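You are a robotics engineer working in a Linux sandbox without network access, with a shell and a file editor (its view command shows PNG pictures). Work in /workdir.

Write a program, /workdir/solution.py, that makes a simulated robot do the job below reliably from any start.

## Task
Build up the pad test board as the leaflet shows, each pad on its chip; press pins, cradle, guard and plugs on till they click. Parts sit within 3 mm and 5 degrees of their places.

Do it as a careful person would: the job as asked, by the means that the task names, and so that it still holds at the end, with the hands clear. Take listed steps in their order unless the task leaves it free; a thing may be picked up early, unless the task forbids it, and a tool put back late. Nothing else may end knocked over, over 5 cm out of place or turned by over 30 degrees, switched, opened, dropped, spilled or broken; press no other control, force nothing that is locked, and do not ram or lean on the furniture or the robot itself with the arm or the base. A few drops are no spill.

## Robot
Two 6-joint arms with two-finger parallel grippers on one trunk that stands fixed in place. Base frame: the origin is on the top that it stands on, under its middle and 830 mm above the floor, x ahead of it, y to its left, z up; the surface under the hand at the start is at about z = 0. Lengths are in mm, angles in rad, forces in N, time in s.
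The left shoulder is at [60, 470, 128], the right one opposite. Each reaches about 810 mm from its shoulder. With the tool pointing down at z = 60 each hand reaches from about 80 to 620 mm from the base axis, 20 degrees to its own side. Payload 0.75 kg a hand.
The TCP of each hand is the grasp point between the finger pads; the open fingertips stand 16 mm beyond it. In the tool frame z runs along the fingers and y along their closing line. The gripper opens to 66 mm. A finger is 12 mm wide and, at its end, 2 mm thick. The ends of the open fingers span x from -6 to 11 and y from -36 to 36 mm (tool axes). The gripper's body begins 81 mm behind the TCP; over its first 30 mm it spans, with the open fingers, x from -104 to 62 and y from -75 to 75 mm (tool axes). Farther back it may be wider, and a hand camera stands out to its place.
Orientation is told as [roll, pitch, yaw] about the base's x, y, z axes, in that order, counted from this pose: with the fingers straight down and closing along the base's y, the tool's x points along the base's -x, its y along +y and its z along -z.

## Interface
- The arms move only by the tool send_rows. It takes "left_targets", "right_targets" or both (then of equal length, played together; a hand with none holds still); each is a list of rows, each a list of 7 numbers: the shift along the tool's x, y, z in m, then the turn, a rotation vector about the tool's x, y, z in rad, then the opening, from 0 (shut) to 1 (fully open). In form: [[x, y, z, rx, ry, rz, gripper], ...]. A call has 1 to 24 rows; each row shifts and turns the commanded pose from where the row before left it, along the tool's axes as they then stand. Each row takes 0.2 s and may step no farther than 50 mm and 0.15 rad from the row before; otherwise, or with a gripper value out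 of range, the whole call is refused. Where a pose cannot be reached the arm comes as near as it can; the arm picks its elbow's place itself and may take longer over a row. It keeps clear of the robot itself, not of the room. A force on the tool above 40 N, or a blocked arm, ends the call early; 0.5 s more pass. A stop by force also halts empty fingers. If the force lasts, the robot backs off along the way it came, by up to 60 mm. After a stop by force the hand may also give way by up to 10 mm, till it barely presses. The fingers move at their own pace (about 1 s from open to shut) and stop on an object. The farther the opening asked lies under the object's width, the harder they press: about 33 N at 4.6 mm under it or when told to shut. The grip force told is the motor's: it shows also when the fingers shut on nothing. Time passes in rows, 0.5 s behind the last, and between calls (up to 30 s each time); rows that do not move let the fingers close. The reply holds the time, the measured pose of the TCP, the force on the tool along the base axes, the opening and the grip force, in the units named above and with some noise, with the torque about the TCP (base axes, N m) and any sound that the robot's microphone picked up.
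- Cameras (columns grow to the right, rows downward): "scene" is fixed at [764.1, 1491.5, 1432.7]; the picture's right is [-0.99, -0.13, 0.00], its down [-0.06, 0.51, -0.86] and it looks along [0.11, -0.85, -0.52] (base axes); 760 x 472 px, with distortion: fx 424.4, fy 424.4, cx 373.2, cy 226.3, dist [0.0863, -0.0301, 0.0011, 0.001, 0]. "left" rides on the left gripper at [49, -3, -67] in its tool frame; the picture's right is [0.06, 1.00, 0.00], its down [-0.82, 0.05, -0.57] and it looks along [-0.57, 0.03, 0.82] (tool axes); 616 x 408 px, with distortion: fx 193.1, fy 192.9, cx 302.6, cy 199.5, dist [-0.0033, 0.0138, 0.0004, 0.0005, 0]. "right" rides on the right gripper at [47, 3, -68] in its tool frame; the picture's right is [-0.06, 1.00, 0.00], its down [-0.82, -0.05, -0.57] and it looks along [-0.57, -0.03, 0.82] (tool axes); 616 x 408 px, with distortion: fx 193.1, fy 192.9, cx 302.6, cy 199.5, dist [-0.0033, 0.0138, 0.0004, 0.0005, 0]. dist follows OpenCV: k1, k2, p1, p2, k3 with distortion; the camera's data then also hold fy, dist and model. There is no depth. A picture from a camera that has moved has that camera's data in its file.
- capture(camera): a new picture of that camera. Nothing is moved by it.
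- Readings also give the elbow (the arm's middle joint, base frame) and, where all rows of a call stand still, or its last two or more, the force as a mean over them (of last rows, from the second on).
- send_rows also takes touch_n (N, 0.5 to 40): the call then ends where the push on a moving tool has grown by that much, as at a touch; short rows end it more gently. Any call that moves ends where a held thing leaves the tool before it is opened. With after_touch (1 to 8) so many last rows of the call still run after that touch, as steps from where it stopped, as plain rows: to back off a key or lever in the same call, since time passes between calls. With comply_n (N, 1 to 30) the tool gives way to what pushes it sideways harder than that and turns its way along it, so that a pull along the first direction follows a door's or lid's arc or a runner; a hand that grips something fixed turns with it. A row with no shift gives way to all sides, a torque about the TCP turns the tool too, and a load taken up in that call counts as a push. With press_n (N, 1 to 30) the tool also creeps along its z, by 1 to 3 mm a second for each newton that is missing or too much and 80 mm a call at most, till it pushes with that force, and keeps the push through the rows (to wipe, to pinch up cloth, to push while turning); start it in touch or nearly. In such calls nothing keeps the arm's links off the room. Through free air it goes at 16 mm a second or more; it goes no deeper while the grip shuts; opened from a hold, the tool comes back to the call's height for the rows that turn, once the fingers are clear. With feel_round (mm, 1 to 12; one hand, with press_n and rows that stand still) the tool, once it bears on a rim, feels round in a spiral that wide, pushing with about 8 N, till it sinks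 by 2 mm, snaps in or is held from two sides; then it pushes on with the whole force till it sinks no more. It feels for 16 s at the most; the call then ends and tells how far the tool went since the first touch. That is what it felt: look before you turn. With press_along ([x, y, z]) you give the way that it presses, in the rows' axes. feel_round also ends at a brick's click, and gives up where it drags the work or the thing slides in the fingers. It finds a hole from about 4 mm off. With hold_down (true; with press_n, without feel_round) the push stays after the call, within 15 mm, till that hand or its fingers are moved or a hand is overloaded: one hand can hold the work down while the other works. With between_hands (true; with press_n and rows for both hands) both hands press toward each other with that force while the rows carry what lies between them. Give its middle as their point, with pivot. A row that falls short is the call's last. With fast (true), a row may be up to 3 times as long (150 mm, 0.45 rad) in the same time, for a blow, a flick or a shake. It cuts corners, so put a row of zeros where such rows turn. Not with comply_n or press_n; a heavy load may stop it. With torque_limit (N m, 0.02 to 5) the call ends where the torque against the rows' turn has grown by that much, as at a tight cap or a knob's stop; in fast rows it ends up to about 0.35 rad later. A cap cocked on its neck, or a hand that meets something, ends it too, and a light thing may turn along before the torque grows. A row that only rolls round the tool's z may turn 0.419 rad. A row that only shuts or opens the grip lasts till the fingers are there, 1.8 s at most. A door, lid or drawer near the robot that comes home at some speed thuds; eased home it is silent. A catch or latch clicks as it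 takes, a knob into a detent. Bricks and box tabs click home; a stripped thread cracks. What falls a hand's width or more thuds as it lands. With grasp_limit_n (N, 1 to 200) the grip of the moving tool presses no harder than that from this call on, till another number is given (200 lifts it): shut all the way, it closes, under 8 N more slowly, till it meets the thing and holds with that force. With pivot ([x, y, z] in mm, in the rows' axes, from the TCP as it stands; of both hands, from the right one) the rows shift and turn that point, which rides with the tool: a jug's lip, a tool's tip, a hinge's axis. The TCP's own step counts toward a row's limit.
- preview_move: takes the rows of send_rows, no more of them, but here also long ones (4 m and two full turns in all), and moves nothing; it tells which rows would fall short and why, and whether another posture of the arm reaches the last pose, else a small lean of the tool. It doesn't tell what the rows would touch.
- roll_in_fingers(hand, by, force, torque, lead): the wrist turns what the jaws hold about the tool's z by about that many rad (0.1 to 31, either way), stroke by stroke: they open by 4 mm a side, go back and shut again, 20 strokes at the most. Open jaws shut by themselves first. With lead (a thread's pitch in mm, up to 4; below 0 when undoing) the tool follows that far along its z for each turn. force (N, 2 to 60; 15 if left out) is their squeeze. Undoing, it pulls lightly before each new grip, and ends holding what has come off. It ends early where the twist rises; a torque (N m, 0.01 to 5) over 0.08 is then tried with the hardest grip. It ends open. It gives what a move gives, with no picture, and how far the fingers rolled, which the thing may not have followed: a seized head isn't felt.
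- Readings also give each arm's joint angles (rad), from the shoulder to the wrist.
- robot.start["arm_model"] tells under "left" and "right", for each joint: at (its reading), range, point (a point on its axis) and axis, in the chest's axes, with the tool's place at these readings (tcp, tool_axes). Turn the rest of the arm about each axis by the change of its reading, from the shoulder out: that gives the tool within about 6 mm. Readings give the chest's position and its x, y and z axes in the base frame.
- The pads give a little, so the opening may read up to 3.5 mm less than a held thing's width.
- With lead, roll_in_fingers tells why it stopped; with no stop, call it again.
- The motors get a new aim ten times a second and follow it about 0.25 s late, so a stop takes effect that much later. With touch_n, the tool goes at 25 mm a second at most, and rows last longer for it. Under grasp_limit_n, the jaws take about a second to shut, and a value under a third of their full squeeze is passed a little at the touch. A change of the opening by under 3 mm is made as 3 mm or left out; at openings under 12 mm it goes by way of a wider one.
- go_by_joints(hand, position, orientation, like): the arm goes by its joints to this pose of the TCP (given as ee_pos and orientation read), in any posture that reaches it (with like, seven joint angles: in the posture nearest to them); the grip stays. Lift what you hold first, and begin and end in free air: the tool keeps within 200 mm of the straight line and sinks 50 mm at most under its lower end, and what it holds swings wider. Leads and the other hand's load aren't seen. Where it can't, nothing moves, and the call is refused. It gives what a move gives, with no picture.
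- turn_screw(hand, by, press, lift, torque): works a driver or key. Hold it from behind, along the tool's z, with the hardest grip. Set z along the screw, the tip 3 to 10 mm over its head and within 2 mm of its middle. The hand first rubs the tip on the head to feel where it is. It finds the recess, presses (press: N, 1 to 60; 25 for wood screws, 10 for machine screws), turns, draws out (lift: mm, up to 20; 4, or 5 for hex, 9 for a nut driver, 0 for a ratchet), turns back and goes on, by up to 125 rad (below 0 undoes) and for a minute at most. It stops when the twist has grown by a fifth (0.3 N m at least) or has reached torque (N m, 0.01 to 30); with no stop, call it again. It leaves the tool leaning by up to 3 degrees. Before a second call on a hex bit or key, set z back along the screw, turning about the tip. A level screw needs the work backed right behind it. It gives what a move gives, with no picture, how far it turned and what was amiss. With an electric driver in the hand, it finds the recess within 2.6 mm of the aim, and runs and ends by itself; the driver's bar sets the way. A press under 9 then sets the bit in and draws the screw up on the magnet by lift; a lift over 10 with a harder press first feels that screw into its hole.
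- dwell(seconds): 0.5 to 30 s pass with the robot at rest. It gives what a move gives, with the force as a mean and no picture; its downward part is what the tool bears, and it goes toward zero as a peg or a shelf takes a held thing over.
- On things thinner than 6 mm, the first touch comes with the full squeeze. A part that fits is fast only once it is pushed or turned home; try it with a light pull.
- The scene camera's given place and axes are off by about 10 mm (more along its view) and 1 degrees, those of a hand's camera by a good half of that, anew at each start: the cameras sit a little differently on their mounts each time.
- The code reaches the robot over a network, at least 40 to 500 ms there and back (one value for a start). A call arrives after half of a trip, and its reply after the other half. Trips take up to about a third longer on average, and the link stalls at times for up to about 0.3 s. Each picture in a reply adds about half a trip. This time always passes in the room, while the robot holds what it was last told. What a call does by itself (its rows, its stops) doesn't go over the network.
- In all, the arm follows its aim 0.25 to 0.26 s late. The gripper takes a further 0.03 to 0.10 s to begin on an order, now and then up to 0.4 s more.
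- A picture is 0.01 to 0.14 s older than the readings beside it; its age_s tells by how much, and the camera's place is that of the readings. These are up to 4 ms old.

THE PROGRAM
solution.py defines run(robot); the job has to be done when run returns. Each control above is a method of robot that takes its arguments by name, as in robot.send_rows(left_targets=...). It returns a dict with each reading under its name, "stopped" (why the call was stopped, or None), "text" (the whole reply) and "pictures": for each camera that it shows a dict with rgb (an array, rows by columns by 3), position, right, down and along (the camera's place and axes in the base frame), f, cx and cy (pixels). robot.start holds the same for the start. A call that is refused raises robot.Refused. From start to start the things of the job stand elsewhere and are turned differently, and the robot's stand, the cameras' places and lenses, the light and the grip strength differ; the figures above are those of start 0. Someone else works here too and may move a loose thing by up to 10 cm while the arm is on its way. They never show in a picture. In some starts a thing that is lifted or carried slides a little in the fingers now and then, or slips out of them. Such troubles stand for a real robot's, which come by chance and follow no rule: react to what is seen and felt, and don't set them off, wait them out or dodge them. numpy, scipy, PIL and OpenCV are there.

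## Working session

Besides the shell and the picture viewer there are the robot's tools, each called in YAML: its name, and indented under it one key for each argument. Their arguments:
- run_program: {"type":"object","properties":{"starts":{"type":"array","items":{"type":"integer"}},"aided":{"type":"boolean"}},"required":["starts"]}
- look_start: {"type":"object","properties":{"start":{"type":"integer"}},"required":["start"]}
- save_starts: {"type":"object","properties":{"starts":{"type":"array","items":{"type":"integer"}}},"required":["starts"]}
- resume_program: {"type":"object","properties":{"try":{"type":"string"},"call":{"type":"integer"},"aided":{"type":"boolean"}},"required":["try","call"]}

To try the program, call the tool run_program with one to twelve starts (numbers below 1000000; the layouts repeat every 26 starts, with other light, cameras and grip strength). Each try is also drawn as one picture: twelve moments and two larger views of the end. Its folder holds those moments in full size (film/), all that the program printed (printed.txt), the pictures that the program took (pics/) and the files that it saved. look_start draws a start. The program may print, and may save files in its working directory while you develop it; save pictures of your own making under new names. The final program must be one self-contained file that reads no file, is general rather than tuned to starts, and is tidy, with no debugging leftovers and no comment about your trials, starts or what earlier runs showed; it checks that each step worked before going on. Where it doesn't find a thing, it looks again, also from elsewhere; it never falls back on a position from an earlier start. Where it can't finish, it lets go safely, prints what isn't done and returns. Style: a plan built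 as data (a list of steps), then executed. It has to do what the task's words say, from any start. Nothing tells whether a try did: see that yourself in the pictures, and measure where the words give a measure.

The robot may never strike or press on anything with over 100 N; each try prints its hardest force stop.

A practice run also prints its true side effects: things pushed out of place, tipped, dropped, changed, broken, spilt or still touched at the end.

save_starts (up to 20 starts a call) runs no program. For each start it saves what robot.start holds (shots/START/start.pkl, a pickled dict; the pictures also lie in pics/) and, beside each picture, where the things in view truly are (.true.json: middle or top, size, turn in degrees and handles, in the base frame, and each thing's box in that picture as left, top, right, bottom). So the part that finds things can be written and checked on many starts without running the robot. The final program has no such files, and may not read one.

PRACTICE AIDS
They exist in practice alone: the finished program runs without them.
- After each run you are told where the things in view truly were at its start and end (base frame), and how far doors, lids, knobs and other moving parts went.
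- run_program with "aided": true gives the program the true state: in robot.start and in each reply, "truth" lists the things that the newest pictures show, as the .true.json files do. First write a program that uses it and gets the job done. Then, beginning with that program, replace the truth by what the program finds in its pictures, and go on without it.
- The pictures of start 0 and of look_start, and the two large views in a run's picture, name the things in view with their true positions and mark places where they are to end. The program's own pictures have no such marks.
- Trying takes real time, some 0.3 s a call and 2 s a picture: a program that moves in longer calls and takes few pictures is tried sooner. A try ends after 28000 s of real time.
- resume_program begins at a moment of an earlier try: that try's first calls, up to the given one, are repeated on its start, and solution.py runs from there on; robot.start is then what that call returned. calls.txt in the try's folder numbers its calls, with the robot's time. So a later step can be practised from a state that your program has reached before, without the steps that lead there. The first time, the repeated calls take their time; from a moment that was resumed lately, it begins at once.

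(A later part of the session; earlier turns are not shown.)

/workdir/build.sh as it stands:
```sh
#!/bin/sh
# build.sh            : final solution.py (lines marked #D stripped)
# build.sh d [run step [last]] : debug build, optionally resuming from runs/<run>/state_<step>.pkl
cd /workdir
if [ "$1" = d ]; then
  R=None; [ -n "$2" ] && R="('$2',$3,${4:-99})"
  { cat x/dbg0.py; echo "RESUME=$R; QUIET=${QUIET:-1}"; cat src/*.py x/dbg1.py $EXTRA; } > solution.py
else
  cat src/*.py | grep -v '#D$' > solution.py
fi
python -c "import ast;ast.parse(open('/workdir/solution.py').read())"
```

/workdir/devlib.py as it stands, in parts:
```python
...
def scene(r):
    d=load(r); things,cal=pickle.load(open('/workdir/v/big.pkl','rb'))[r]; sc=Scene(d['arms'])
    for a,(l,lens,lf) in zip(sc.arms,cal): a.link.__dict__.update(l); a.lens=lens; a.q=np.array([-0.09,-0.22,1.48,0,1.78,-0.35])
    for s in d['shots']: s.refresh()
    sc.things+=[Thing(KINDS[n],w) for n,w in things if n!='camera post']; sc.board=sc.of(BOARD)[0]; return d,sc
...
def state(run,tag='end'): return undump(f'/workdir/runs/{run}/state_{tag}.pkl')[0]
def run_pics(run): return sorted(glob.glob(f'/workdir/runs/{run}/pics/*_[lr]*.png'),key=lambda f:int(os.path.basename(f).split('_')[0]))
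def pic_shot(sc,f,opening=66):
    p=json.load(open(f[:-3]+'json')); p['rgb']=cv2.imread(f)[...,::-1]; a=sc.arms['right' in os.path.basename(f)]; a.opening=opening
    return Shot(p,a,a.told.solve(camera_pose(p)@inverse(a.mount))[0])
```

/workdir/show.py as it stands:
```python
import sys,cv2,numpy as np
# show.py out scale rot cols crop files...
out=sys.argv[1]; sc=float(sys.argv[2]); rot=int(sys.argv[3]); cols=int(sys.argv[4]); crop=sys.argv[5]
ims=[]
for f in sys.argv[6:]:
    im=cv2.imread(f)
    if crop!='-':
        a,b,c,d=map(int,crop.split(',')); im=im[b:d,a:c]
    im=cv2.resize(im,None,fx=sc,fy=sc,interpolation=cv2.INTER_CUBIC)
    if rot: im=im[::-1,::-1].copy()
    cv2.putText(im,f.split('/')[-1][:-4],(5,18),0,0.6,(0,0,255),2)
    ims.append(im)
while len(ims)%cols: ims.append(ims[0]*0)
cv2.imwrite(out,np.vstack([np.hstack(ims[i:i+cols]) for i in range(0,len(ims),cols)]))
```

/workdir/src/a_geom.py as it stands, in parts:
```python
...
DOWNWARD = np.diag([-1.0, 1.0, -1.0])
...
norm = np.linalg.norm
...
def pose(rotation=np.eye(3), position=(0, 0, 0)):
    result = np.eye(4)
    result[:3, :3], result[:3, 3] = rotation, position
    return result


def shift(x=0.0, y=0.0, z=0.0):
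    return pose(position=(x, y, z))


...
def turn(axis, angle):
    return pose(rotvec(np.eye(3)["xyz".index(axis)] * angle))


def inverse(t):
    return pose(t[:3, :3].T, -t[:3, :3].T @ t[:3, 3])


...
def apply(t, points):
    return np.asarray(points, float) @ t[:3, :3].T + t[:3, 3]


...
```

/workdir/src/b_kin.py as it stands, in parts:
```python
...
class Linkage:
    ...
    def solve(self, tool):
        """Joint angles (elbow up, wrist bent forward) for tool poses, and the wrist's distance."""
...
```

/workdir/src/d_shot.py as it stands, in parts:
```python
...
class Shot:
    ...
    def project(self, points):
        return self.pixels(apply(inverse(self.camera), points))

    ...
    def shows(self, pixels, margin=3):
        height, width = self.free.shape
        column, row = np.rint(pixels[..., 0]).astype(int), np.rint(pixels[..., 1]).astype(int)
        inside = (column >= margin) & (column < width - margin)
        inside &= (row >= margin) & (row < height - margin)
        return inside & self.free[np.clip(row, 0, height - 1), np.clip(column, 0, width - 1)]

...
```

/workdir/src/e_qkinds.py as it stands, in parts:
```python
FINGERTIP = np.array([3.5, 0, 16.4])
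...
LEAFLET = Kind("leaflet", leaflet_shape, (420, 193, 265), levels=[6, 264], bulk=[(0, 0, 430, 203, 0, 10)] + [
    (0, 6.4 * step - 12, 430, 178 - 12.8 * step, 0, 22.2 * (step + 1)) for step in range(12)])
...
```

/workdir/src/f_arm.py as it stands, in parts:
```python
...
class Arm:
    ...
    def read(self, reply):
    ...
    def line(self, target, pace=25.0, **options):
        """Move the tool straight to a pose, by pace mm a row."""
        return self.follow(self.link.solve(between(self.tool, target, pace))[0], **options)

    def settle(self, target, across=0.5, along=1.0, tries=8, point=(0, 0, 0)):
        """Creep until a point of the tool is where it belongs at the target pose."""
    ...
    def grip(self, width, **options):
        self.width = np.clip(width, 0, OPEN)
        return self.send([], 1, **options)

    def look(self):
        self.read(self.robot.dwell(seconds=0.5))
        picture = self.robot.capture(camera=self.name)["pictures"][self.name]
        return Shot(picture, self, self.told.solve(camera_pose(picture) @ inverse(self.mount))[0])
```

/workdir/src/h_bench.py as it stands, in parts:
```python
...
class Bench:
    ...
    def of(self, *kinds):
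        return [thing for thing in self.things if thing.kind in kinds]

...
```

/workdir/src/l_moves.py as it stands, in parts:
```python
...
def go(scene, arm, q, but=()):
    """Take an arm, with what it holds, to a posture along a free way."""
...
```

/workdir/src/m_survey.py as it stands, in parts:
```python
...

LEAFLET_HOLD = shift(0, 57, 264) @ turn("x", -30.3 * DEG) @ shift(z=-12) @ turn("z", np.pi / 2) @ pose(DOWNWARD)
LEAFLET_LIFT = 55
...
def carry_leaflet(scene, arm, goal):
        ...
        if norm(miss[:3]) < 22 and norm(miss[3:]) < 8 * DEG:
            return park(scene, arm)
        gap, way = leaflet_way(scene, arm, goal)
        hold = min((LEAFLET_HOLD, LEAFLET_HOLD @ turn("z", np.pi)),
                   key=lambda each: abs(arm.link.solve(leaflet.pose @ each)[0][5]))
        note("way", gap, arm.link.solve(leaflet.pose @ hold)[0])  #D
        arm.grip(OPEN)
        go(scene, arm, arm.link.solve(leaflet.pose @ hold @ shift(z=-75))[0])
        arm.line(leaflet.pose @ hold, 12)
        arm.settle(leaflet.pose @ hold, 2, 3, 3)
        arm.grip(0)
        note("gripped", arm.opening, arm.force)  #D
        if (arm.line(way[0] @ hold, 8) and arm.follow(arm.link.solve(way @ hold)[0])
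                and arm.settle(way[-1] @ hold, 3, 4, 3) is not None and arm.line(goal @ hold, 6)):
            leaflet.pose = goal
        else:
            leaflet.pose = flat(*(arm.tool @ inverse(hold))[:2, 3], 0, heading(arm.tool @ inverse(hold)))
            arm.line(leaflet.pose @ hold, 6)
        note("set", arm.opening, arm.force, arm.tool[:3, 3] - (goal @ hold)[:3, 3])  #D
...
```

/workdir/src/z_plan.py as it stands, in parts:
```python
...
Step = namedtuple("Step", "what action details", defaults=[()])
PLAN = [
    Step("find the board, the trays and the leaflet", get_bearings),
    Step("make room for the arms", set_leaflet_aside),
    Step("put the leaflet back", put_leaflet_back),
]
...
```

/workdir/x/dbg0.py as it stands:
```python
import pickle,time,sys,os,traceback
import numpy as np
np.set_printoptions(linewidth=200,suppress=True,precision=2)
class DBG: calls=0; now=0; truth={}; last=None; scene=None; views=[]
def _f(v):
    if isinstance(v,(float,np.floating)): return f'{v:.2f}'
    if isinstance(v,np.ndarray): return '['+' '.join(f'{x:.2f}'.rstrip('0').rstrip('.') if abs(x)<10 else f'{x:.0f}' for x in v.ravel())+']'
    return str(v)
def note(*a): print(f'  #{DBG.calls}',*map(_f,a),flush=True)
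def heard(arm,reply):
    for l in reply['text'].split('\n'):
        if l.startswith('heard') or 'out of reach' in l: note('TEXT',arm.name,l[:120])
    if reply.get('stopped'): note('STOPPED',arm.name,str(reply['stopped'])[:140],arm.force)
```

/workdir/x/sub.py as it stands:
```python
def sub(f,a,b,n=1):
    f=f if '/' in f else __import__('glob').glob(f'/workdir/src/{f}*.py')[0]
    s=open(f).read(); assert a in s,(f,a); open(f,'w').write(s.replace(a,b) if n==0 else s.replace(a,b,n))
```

```bash
cd /workdir; cat runs/022_start10/printed.txt | grep -v '^$' | head -50; tail -75 runs/022_start10/calls.txt | tr '\n' ';' | cut -c1-1800
```

```text
== [1] make room for the arms call 135 t=0
  #151 aside 125 0.00 19.06
  #164 leaflet 0.50 671 [-2.52 -0.87 0 -0.03 -0 0.43]
  #164 way 16.15 [1.62 -0.88 2.25 -0.36 1.34 0.75]
  #168 STOPPED left stopped in row 8 (left hand): the force on the tool passed its limit at 49 N (the readings are from after the stop); the commanded pose is n [3 0.4 -6.5]
  #170 gripped 0.00 [-2.2 0.8 4]
  #176 set 0.00 [6.8 0.7 7.6] [-0.93 0.3 4.74]
  #188 leaflet 0.04 619 [-47 8.74 -0 -0 0 10]
  #238 leaflet 0.60 591 [-3.14 0.27 0 -0.03 0.01 -0.06]
  #238 way 6.30 [1.49 -0.82 2.23 -0.31 1.26 0.63]
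  #242 STOPPED left stopped in row 8 (left hand): the force on the tool passed its limit at 46 N (the readings are from after the stop); the commanded pose is n [1.8 2.4 -6.9]
  #244 gripped 0.00 [1.5 2.4 1.9]
  #251 set 0.00 [5.8 2.4 6.9] [-1.35 -0.75 0.79]
  #263 leaflet 0.03 563 [-57 7.77 0 0 0 4.77]
  #313 leaflet 0.55 716 [-4.26 -0.14 0 -0.03 0 -0.19]
  #313 way 10.54 [1.44 -0.73 2.19 -0.31 1.22 0.65]
  #316 STOPPED left stopped in row 8 (left hand): the force on the tool passed its limit at 48 N (the readings are from after the stop); the commanded pose is n [1.9 1.1 -5.1]
  #318 gripped 0.00 [-1.9 2 5]
  #324 set 0.00 [3.4 4.9 7.2] [-2.12 0.51 1.05]
make room for the arms: the leaflet doesn't stand where it should
side
    note("aside", swing, plan.clutter(LEAFLET, goal), leaflet_way(scene, arm, goal)[0])  #D
                                                      ~~~~~~~~~~~^^^^^^^^^^^^^^^^^^
  File "solution.py", line 1517, in leaflet_way
    gap = min(gaps(thing.kind.solids, thing.pose, skin, np.zeros(skin.shape[1]))[2:-2].min()
              for thing in scene.of(POST, SIGN))
  File "solution.py", line 1517, in <genexpr>
    gap = min(gaps(thing.kind.solids, thing.pose, skin, np.zeros(skin.shape[1]))[2:-2].min()
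              ~~~~~~~~~~~~~~~~~~~~~~~~~~~~~~~~~~~~~~~~~~~~~~~~~~~~~~~~~~~~~~~~~~~~~~~~~~~~^^
    return umr_minimum(a, axis, None, out, keepdims, initial, where)
ValueError: zero-size array to reduction operation minimum which has no identity
268 545.0 s send_rows;269 547.5 s send_rows;270 548.8 s dwell;271 549.0 s capture;272 550.9 s send_rows;273 553.2 s send_rows;274 554.5 s dwell;275 554.7 s capture;276 556.6 s send_rows;277 560.3 s send_rows;278 561.6 s dwell;279 561.8 s capture;280 563.7 s send_rows;281 568.0 s send_rows;282 569.3 s dwell;283 569.5 s capture;284 571.4 s send_rows;285 574.3 s send_rows;286 575.5 s dwell;287 575.8 s capture;288 577.6 s send_rows;289 580.6 s send_rows;290 581.8 s dwell;291 582.0 s capture;292 583.9 s send_rows;293 586.8 s send_rows;294 588.1 s dwell;295 588.3 s capture;296 590.2 s send_rows;297 592.9 s send_rows;298 594.2 s dwell;299 594.4 s capture;300 596.4 s send_rows;301 598.9 s send_rows;302 600.1 s dwell;303 600.3 s capture;304 608.2 s send_rows;305 609.4 s dwell;306 609.6 s capture;307 615.4 s send_rows;308 616.6 s send_rows;309 617.8 s dwell;310 618.0 s capture;311 622.4 s send_rows;312 623.7 s dwell;313 623.9 s capture;314 625.3 s send_rows;315 630.9 s send_rows;316 633.1 s send_rows;317 634.3 s send_rows;318 636.0 s send_rows;319 638.4 s send_rows;320 644.0 s send_rows;321 649.5 s send_rows;322 650.8 s send_rows;323 651.9 s send_rows;324 654.7 s send_rows;325 656.4 s send_rows;326 658.6 s send_rows;327 660.3 s send_rows;328 663.8 s send_rows;329 665.1 s dwell;330 665.3 s capture;331 667.2 s send_rows;332 669.5 s send_rows;333 670.8 s dwell;334 671.0 s capture;335 672.8 s send_rows;336 675.3 s send_rows;337 676.5 s dwell;338 676.7 s capture;339 678.6 s send_rows;340 682.3 s send_rows;341 683.6 s dwell;342 683.8 s capture;
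```

View /workdir/runs/022_start10/film.png

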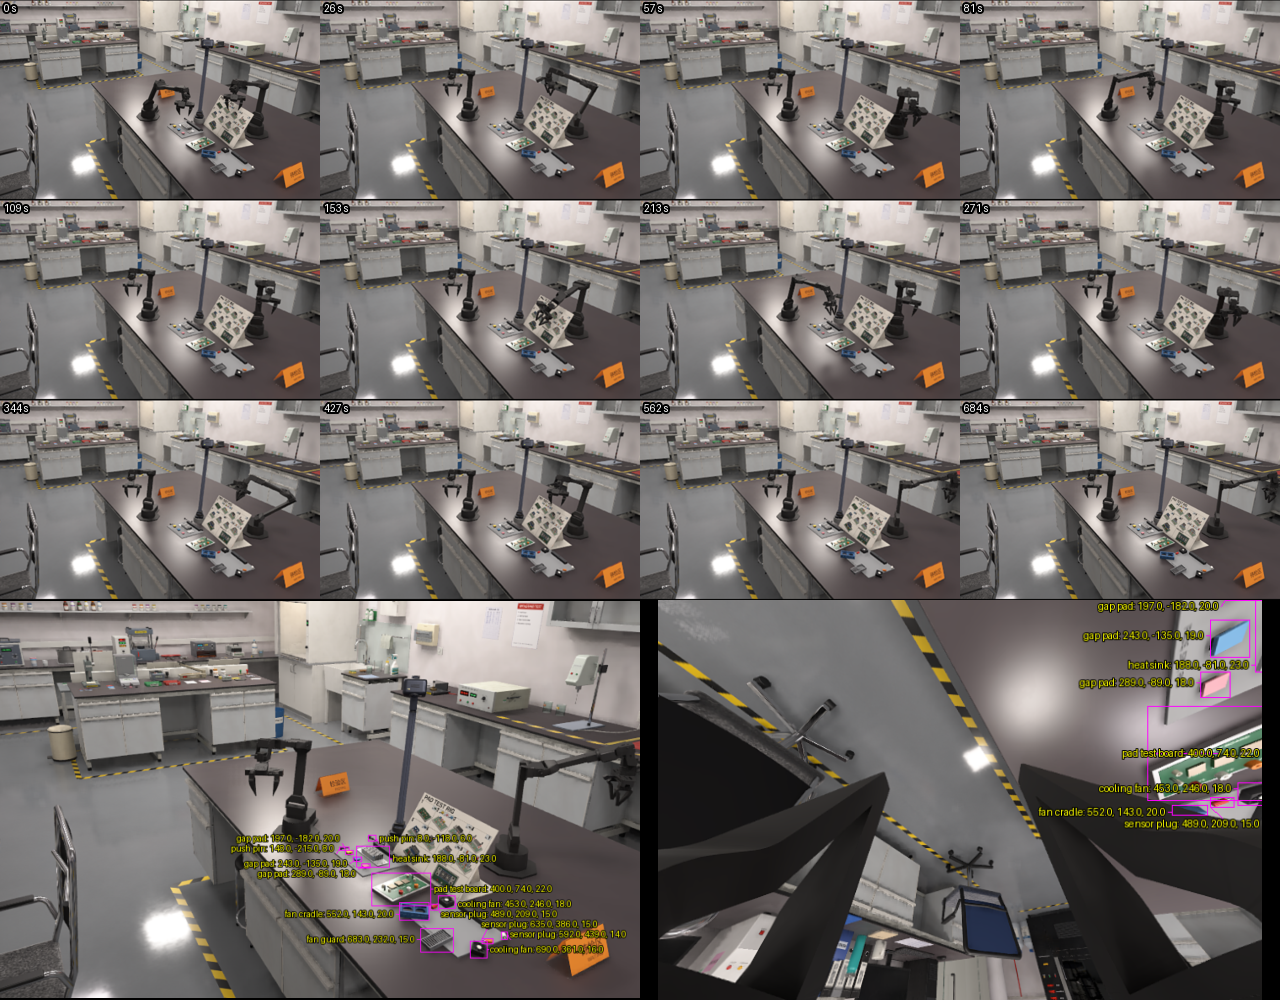

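```bash
cd /workdir && ls runs/022_start10/pics | grep png | tail -42 | head -12 | tr '\n' ' '; cat > t.py <<'E'
from devlib import *
sc=state('021_start10'); L=sc.of(LEAFLET)[0]; F=run_pics('022_start10'); ims=[]
S=[pic_shot(sc,f) for f in F]
c=[(apply(inverse(L.pose),s.camera[:3,3]),i) for i,s in enumerate(S) if s.shows(s.project(apply(L.pose,[(0,57,200),(0,60,50)]))).all()]
c.sort(key=lambda p:-p[0][1]); print([(p.round().tolist(),i) for p,i in c[:6]])
for p,i in c[:6]:
    o=np.uint8(255*(S[i].rgb/255)**.6); ims.append(cv2.resize(o,None,fx=.8,fy=.8))
cv2.imwrite('v/a.png',np.vstack([np.hstack(ims[:3]),np.hstack(ims[3:])])[...,::-1])
E
python t.py
```

```text
174_left.png 178_left.png 183_left.png 190_left.png 194_left.png 198_left.png 217_left.png 221_left.png 225_left.png 229_left.png 233_left.png 238_left.png [([-81.0, 75.0, 402.0], 16), ([-83.0, 75.0, 404.0], 32), ([36.0, 2.0, 459.0], 22), ([125.0, -0.0, 457.0], 5), ([33.0, -1.0, 458.0], 6), ([-117.0, -18.0, 456.0], 20)]
```

View /workdir/v/a.png

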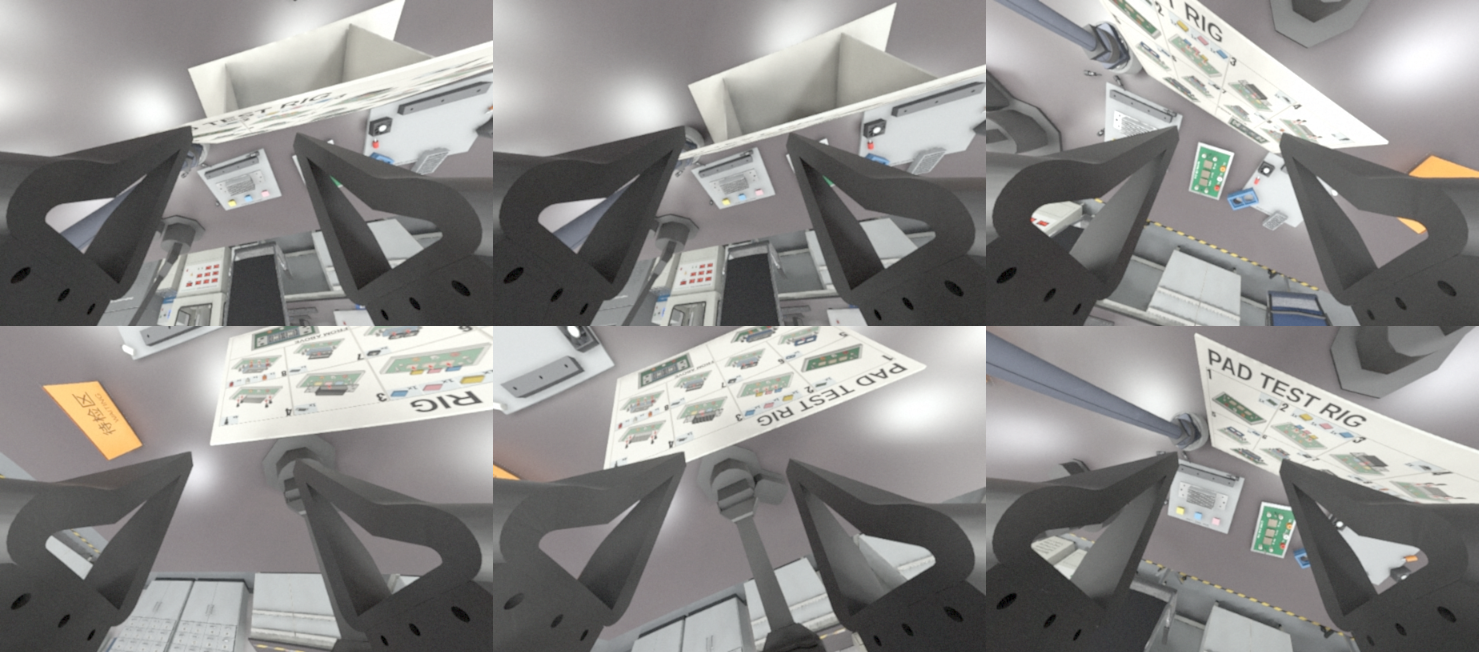

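```bash
cd /workdir && cat > x/e1.py <<'E'

def probe(scene):
    L=scene.of(LEAFLET)[0]; a=scene.arms[0]; a.grip(0); print([t for t in DBG.last.get('truth',[]) if 'leaf' in t['name']])
    R=turn('z',np.pi/2)@pose(DOWNWARD)
    for y,low in((100,120),(85,120),(70,120),(57,200),(40,150),(0,120),(-40,60)):
        T=lambda z:L.pose@shift(0,y,z+16.4)@R
        go(scene,a,a.link.solve(T(295))[0]); a.settle(T(295),2,3,3); f0=a.force
        ok=a.line(T(low),8,touch_n=10); note('probe',y,ok,apply(inverse(L.pose)@a.tool,FINGERTIP),a.force-f0); a.line(T(300),15)
PLAN[1]=Step('probe',probe)
E
EXTRA=x/e1.py ./build.sh d 021_start10 1 2
```

```text
(no output)
```

resume_program:
  try: "runs/021_start10"
  call: 135
  aided: true

```text
start 10: the program ran to its end; ended at 319 s after 24 calls; force stops 0; side effects: none; picture: runs/023_start10/film.png
truly, at the start (base frame, mm): pad test board middle [400.0, 74.0, 22.0], turned 143.0 degrees; gap pad middle [243.0, -132.0, 19.0], turned 46.0 degrees; gap pad middle [288.0, -85.0, 18.0], turned 46.0 degrees; gap pad middle [198.0, -179.0, 20.0], turned 46.0 degrees; heat sink middle [187.0, -79.0, 23.0], turned 46.0 degrees; cooling fan middle [678.0, 358.0, 17.0], turned 171.0 degrees; cooling fan middle [436.0, 260.0, 18.0], turned 134.0 degrees; push pin middle [149.0, -214.0, 8.0], turned -168.0 degrees; push pin middle [8.0, -118.0, 6.0], turned 159.0 degrees; fan cradle middle [529.0, 151.0, 20.0], turned -86.0 degrees; fan guard middle [664.0, 232.0, 15.0], turned 132.0 degrees; sensor plug middle [470.0, 221.0, 14.0], turned -126.0 degrees; sensor plug middle [587.0, 444.0, 14.0], turned -84.0 degrees; sensor plug middle [627.0, 388.0, 14.0], turned 177.0 degrees; heat sink board middle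 [196.0, -87.0, 13.0], turned 46.0 degrees; test board leaflet middle [158.0, 253.0, 133.0], turned 39.0 degrees
truly, at the end (base frame, mm): pad test board middle [400.0, 74.0, 22.0], turned 143.0 degrees; gap pad middle [243.0, -132.0, 19.0], turned 46.0 degrees; gap pad middle [288.0, -85.0, 18.0], turned 46.0 degrees; gap pad middle [198.0, -179.0, 20.0], turned 46.0 degrees; heat sink middle [187.0, -79.0, 23.0], turned 46.0 degrees; cooling fan middle [678.0, 358.0, 17.0], turned 171.0 degrees; cooling fan middle [436.0, 260.0, 18.0], turned 134.0 degrees; push pin middle [149.0, -214.0, 8.0], turned -168.0 degrees; push pin middle [8.0, -118.0, 6.0], turned 159.0 degrees; fan cradle middle [529.0, 151.0, 20.0], turned -86.0 degrees; fan guard middle [664.0, 232.0, 15.0], turned 132.0 degrees; sensor plug middle [470.0, 221.0, 14.0], turned -126.0 degrees; sensor plug middle [587.0, 444.0, 14.0], turned -84.0 degrees; sensor plug middle [627.0, 388.0, 14.0], turned 177.0 degrees; test board leaflet middle [144.0, 271.0, 133.0], turned 39.0 degrees; heat sink board middle [196.0, -87.0, 13.0], turned 46.0 degrees
ed by as much as was asked; the commanded pose now lies on the row's line, as far a [-2.7 5.7 -8.1]
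  #155 probe 0 False [0.14 -5.03 290] [0.2 4.4 -6.8]
  #158 STOPPED left stopped in row 2 (left hand): the force on the tool changed by as much as was asked; the commanded pose now lies on the row's line, as far a [-2.9 3.8 -7.5]
  #158 probe -40 False [-0.36 -45 289] [0.1 -0.8 -3.3]
  #159 ok 18s
```

```bash
cd /workdir && grep -v '^$' runs/023_start10/printed.txt | cut -c1-200
```

```text
== [1] probe call 135 t=0
[{'name': 'test board leaflet', 'centre': [158.0, 253.0, 133.0], 'size': [420.0, 193.0, 265.0], 'yaw': 39.0, 'tilt': 0, 'foot_top_z': [0.0, 265.0]}]
  #140 STOPPED left stopped in row 17 (left hand): the force on the tool changed by as much as was asked; the commanded pose now lies on the row's line, as far  [-0.6 1.6 -4.4]
  #140 probe 100 False [-0.13 97 172] [1.6 1.2 -8.6]
  #143 STOPPED left stopped in row 2 (left hand): the force on the tool changed by as much as was asked; the commanded pose now lies on the row's line, as far a [1 3.1 -8.5]
  #143 probe 85 False [0.27 82 290] [1.5 -0.2 -8.2]
  #146 STOPPED left stopped in row 2 (left hand): the force on the tool changed by as much as was asked; the commanded pose now lies on the row's line, as far a [-2.3 6.3 -8]
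  #146 probe 70 False [0.51 69 292] [1.7 3.1 -6.1]
  #149 STOPPED left stopped in row 6 (left hand): the force on the tool changed by as much as was asked; the commanded pose now lies on the row's line, as far a [-2.3 4.4 -5.8]
  #149 probe 57 False [0.57 54 267] [-3.1 10 -12]
  #152 STOPPED left stopped in row 13 (left hand): the force on the tool changed by as much as was asked; the commanded pose now lies on the row's line, as far  [-1.1 2.8 -7.9]
  #152 probe 40 False [0.64 37 205] [-2 9.3 -14]
  #155 STOPPED left stopped in row 2 (left hand): the force on the tool changed by as much as was asked; the commanded pose now lies on the row's line, as far a [-2.7 5.7 -8.1]
  #155 probe 0 False [0.14 -5.03 290] [0.2 4.4 -6.8]
  #158 STOPPED left stopped in row 2 (left hand): the force on the tool changed by as much as was asked; the commanded pose now lies on the row's line, as far a [-2.9 3.8 -7.5]
  #158 probe -40 False [-0.36 -45 289] [0.1 -0.8 -3.3]
  #159 ok 18s
```

```bash
cd /workdir && cat > x/e1.py <<'E'

def probe(scene):
    L=scene.of(LEAFLET)[0]; a=scene.arms[0]
    hold=min((LEAFLET_HOLD,LEAFLET_HOLD@turn('z',np.pi)),key=lambda each:abs(a.link.solve(L.pose@each)[0][5]))
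    go(scene,a,a.link.solve(L.pose@hold@shift(z=-75))[0]); a.look()
    for z in range(-65,1,8):
        ok=a.line(L.pose@hold@shift(z=z),12); W=inverse(L.pose)@a.tool
        note(z,apply(W,(3,33,16)),apply(W,(3,-33,16)),a.force,a.q,(a.aim-a.q)*1000)
        if not ok or norm(a.force)>22: break
    a.look()
PLAN[1]=Step('probe',probe)
E
EXTRA=x/e1.py ./build.sh d 021_start10 1 2
```

```text
(no output)
```

resume_program:
  try: "runs/021_start10"
  call: 135
  aided: true

```text
start 10: the program ran to its end; ended at 290 s after 14 calls; force stops 0; side effects: none; picture: runs/024_start10/film.png
truly, at the start (base frame, mm): pad test board middle [400.0, 74.0, 22.0], turned 143.0 degrees; gap pad middle [243.0, -132.0, 19.0], turned 46.0 degrees; gap pad middle [288.0, -85.0, 18.0], turned 46.0 degrees; gap pad middle [198.0, -179.0, 20.0], turned 46.0 degrees; heat sink middle [187.0, -79.0, 23.0], turned 46.0 degrees; cooling fan middle [678.0, 358.0, 17.0], turned 171.0 degrees; cooling fan middle [436.0, 260.0, 18.0], turned 134.0 degrees; push pin middle [149.0, -214.0, 8.0], turned -168.0 degrees; push pin middle [8.0, -118.0, 6.0], turned 159.0 degrees; fan cradle middle [529.0, 151.0, 20.0], turned -86.0 degrees; fan guard middle [664.0, 232.0, 15.0], turned 132.0 degrees; sensor plug middle [470.0, 221.0, 14.0], turned -126.0 degrees; sensor plug middle [587.0, 444.0, 14.0], turned -84.0 degrees; sensor plug middle [627.0, 388.0, 14.0], turned 177.0 degrees; heat sink board middle [196.0, -87.0, 13.0], turned 46.0 degrees; test board leaflet middle [158.0, 253.0, 133.0], turned 39.0 degrees
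truly, at the end (base frame, mm): pad test board middle [400.0, 74.0, 22.0], turned 143.0 degrees; gap pad middle [243.0, -132.0, 19.0], turned 46.0 degrees; gap pad middle [288.0, -85.0, 18.0], turned 46.0 degrees; gap pad middle [198.0, -179.0, 20.0], turned 46.0 degrees; heat sink middle [187.0, -79.0, 23.0], turned 46.0 degrees; cooling fan middle [678.0, 358.0, 17.0], turned 171.0 degrees; cooling fan middle [436.0, 260.0, 18.0], turned 134.0 degrees; push pin middle [149.0, -214.0, 8.0], turned -168.0 degrees; push pin middle [8.0, -118.0, 6.0], turned 159.0 degrees; fan cradle middle [529.0, 151.0, 20.0], turned -86.0 degrees; fan guard middle [664.0, 232.0, 15.0], turned 132.0 degrees; sensor plug middle [470.0, 221.0, 14.0], turned -126.0 degrees; sensor plug middle [587.0, 444.0, 14.0], turned -84.0 degrees; sensor plug middle [627.0, 388.0, 14.0], turned 177.0 degrees; test board leaflet middle [164.0, 245.0, 133.0], turned 38.0 degrees
41 1.52 0.82] [8.93 13 -6.91 -7.27 2.55 4.59]
  #145 -33 [33 63 266] [-33 63 266] [-3.9 -4.7 8.1] [1.73 -0.9 2.16 -0.39 1.48 0.8] [5.09 -14 -1.37 -6.08 -2.66 2.47]
  #146 -25 [34 57 263] [-32 57 263] [-6.4 8.2 15] [1.7 -0.9 2.18 -0.39 1.44 0.77] [2.44 19 4.24 0.81 -1.45 4.97]
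  #147 -17 [34 51 262] [-32 52 262] [-10 9.7 35] [1.66 -0.91 2.19 -0.38 1.41 0.74] [-0.72 27 21 17 0.91 16]
  #149 ok 10s
```

```bash
cd /workdir && grep -v '^$' runs/024_start10/printed.txt | cut -c1-200; python show.py v/a.png 1 0 2 - $(ls runs/024_start10/pics/*_left.png | tail -2)
```

```text
== [1] probe call 135 t=0
  #141 -65 [32 78 293] [-34 79 292] [-2.5 4.9 3.6] [1.9 -0.9 2.07 -0.45 1.63 0.89] [11 11 -2.77 -12 1.8 7.51]
  #142 -57 [34 75 287] [-32 75 287] [-3 -3.3 8.8] [1.85 -0.91 2.09 -0.43 1.6 0.86] [12 -12 -2.06 -12 0.27 11]
  #143 -49 [34 70 280] [-32 70 280] [-4.8 0.3 6.4] [1.81 -0.91 2.12 -0.42 1.55 0.84] [12 -2.35 -3.82 -9.33 2.65 7.7]
  #144 -41 [33 66 271] [-33 66 271] [-3.9 4.6 3.6] [1.77 -0.9 2.15 -0.41 1.52 0.82] [8.93 13 -6.91 -7.27 2.55 4.59]
  #145 -33 [33 63 266] [-33 63 266] [-3.9 -4.7 8.1] [1.73 -0.9 2.16 -0.39 1.48 0.8] [5.09 -14 -1.37 -6.08 -2.66 2.47]
  #146 -25 [34 57 263] [-32 57 263] [-6.4 8.2 15] [1.7 -0.9 2.18 -0.39 1.44 0.77] [2.44 19 4.24 0.81 -1.45 4.97]
  #147 -17 [34 51 262] [-32 52 262] [-10 9.7 35] [1.66 -0.91 2.19 -0.38 1.41 0.74] [-0.72 27 21 17 0.91 16]
  #149 ok 10s
```

View /workdir/v/a.png

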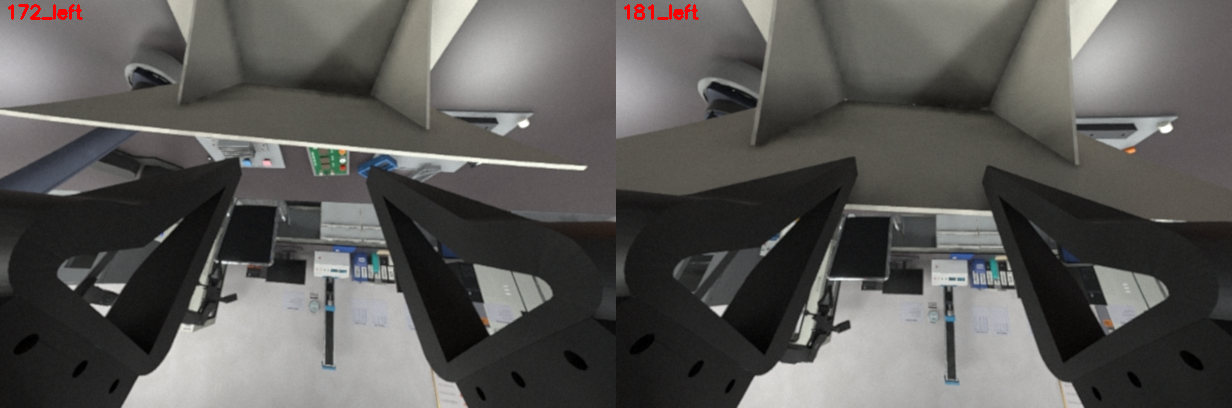

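```bash
cd /workdir && python - <<'E'
exec(open('x/sub.py').read())
sub('m_survey',' @ turn("z", np.pi / 2) @ pose(DOWNWARD)',' @ pose(DOWNWARD)')
sub('m_survey','''        arm.line(leaflet.pose @ hold, 12)
        arm.settle(leaflet.pose @ hold, 2, 3, 3)
''','''        if not arm.line(leaflet.pose @ hold, 6):
            arm.line(leaflet.pose @ hold @ shift(z=-75), 15)
            continue
        arm.settle(leaflet.pose @ hold, 2, 3, 3)
''')
sub('m_survey','[2:-2].min()','[2:-2].min(initial=60)')
E
./build.sh d 021_start10 1
```

```text
(no output)
```

resume_program:
  try: "runs/021_start10"
  call: 135
  aided: true

```text
start 10: the program ran to its end; ended at 490 s after 90 calls; force stops 0; side effects: none; picture: runs/025_start10/film.png
truly, at the start (base frame, mm): pad test board middle [400.0, 74.0, 22.0], turned 143.0 degrees; gap pad middle [243.0, -132.0, 19.0], turned 46.0 degrees; gap pad middle [288.0, -85.0, 18.0], turned 46.0 degrees; gap pad middle [198.0, -179.0, 20.0], turned 46.0 degrees; heat sink middle [187.0, -79.0, 23.0], turned 46.0 degrees; cooling fan middle [678.0, 358.0, 17.0], turned 171.0 degrees; cooling fan middle [436.0, 260.0, 18.0], turned 134.0 degrees; push pin middle [149.0, -214.0, 8.0], turned -168.0 degrees; push pin middle [8.0, -118.0, 6.0], turned 159.0 degrees; fan cradle middle [529.0, 151.0, 20.0], turned -86.0 degrees; fan guard middle [664.0, 232.0, 15.0], turned 132.0 degrees; sensor plug middle [470.0, 221.0, 14.0], turned -126.0 degrees; sensor plug middle [587.0, 444.0, 14.0], turned -84.0 degrees; sensor plug middle [627.0, 388.0, 14.0], turned 177.0 degrees; heat sink board middle [196.0, -87.0, 13.0], turned 46.0 degrees; test board leaflet middle [158.0, 253.0, 133.0], turned 39.0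 degrees
truly, at the end (base frame, mm): pad test board middle [400.0, 74.0, 22.0], turned 143.0 degrees; gap pad middle [243.0, -132.0, 19.0], turned 46.0 degrees; gap pad middle [288.0, -85.0, 18.0], turned 46.0 degrees; gap pad middle [198.0, -179.0, 20.0], turned 46.0 degrees; heat sink middle [187.0, -79.0, 23.0], turned 46.0 degrees; cooling fan middle [678.0, 358.0, 17.0], turned 171.0 degrees; cooling fan middle [436.0, 260.0, 18.0], turned 134.0 degrees; push pin middle [149.0, -214.0, 8.0], turned -168.0 degrees; push pin middle [56.0, -57.0, 8.0], turned -72.0 degrees; push pin middle [174.0, 43.0, 14.0], turned -83.0 degrees; push pin middle [8.0, -118.0, 6.0], turned 159.0 degrees; fan cradle middle [529.0, 151.0, 20.0], turned -86.0 degrees; fan guard middle [664.0, 232.0, 15.0], turned 132.0 degrees; sensor plug middle [470.0, 221.0, 14.0], turned -126.0 degrees; sensor plug middle [587.0, 444.0, 14.0], turned -84.0 degrees; sensor plug middle [627.0, 388.0, 14.0], turned 177.0 degrees
 2.70 [6.9 0.9 6.7] [-0.27 0.49 4.38]
  #189 leaflet 0.51 722 [-2.93 -0.7 0 0 0 -0.1]
  #191 ok 58s
== [2] put the leaflet back call 191 t=401
  #201 leaflet 0.73 633 [-0.98 -1.25 0 -0 -0 -0.59]
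  #201 way 10.75 [-0.65 -0.87 2.25 -0.3 1.31 -0.92]
  #205 gripped 2.70 [-1.7 -4.5 3]
  #210 set 2.70 [0.7 -6.5 4.8] [-0.81 -1.66 4.14]
  #223 leaflet 0.66 663 [1.09 -1.9 0 -0.03 0.01 1.37]
  #225 ok 38s
```

```bash
cd /workdir && grep -v '^$' runs/025_start10/printed.txt | cut -c1-200
```

```text
== [1] make room for the arms call 135 t=0
  #151 aside 125 0.00 19.06
  #164 leaflet 0.51 671 [-2.7 -0.74 0 -0.03 -0 0.38]
  #164 way 16.24 [1.61 -0.87 2.25 -0.35 1.33 -0.83]
  #171 gripped 2.70 [-2.4 -1.9 0.1]
  #176 set 2.70 [6.9 0.9 6.7] [-0.27 0.49 4.38]
  #189 leaflet 0.51 722 [-2.93 -0.7 0 0 0 -0.1]
  #191 ok 58s
== [2] put the leaflet back call 191 t=401
  #201 leaflet 0.73 633 [-0.98 -1.25 0 -0 -0 -0.59]
  #201 way 10.75 [-0.65 -0.87 2.25 -0.3 1.31 -0.92]
  #205 gripped 2.70 [-1.7 -4.5 3]
  #210 set 2.70 [0.7 -6.5 4.8] [-0.81 -1.66 4.14]
  #223 leaflet 0.66 663 [1.09 -1.9 0 -0.03 0.01 1.37]
  #225 ok 38s
```

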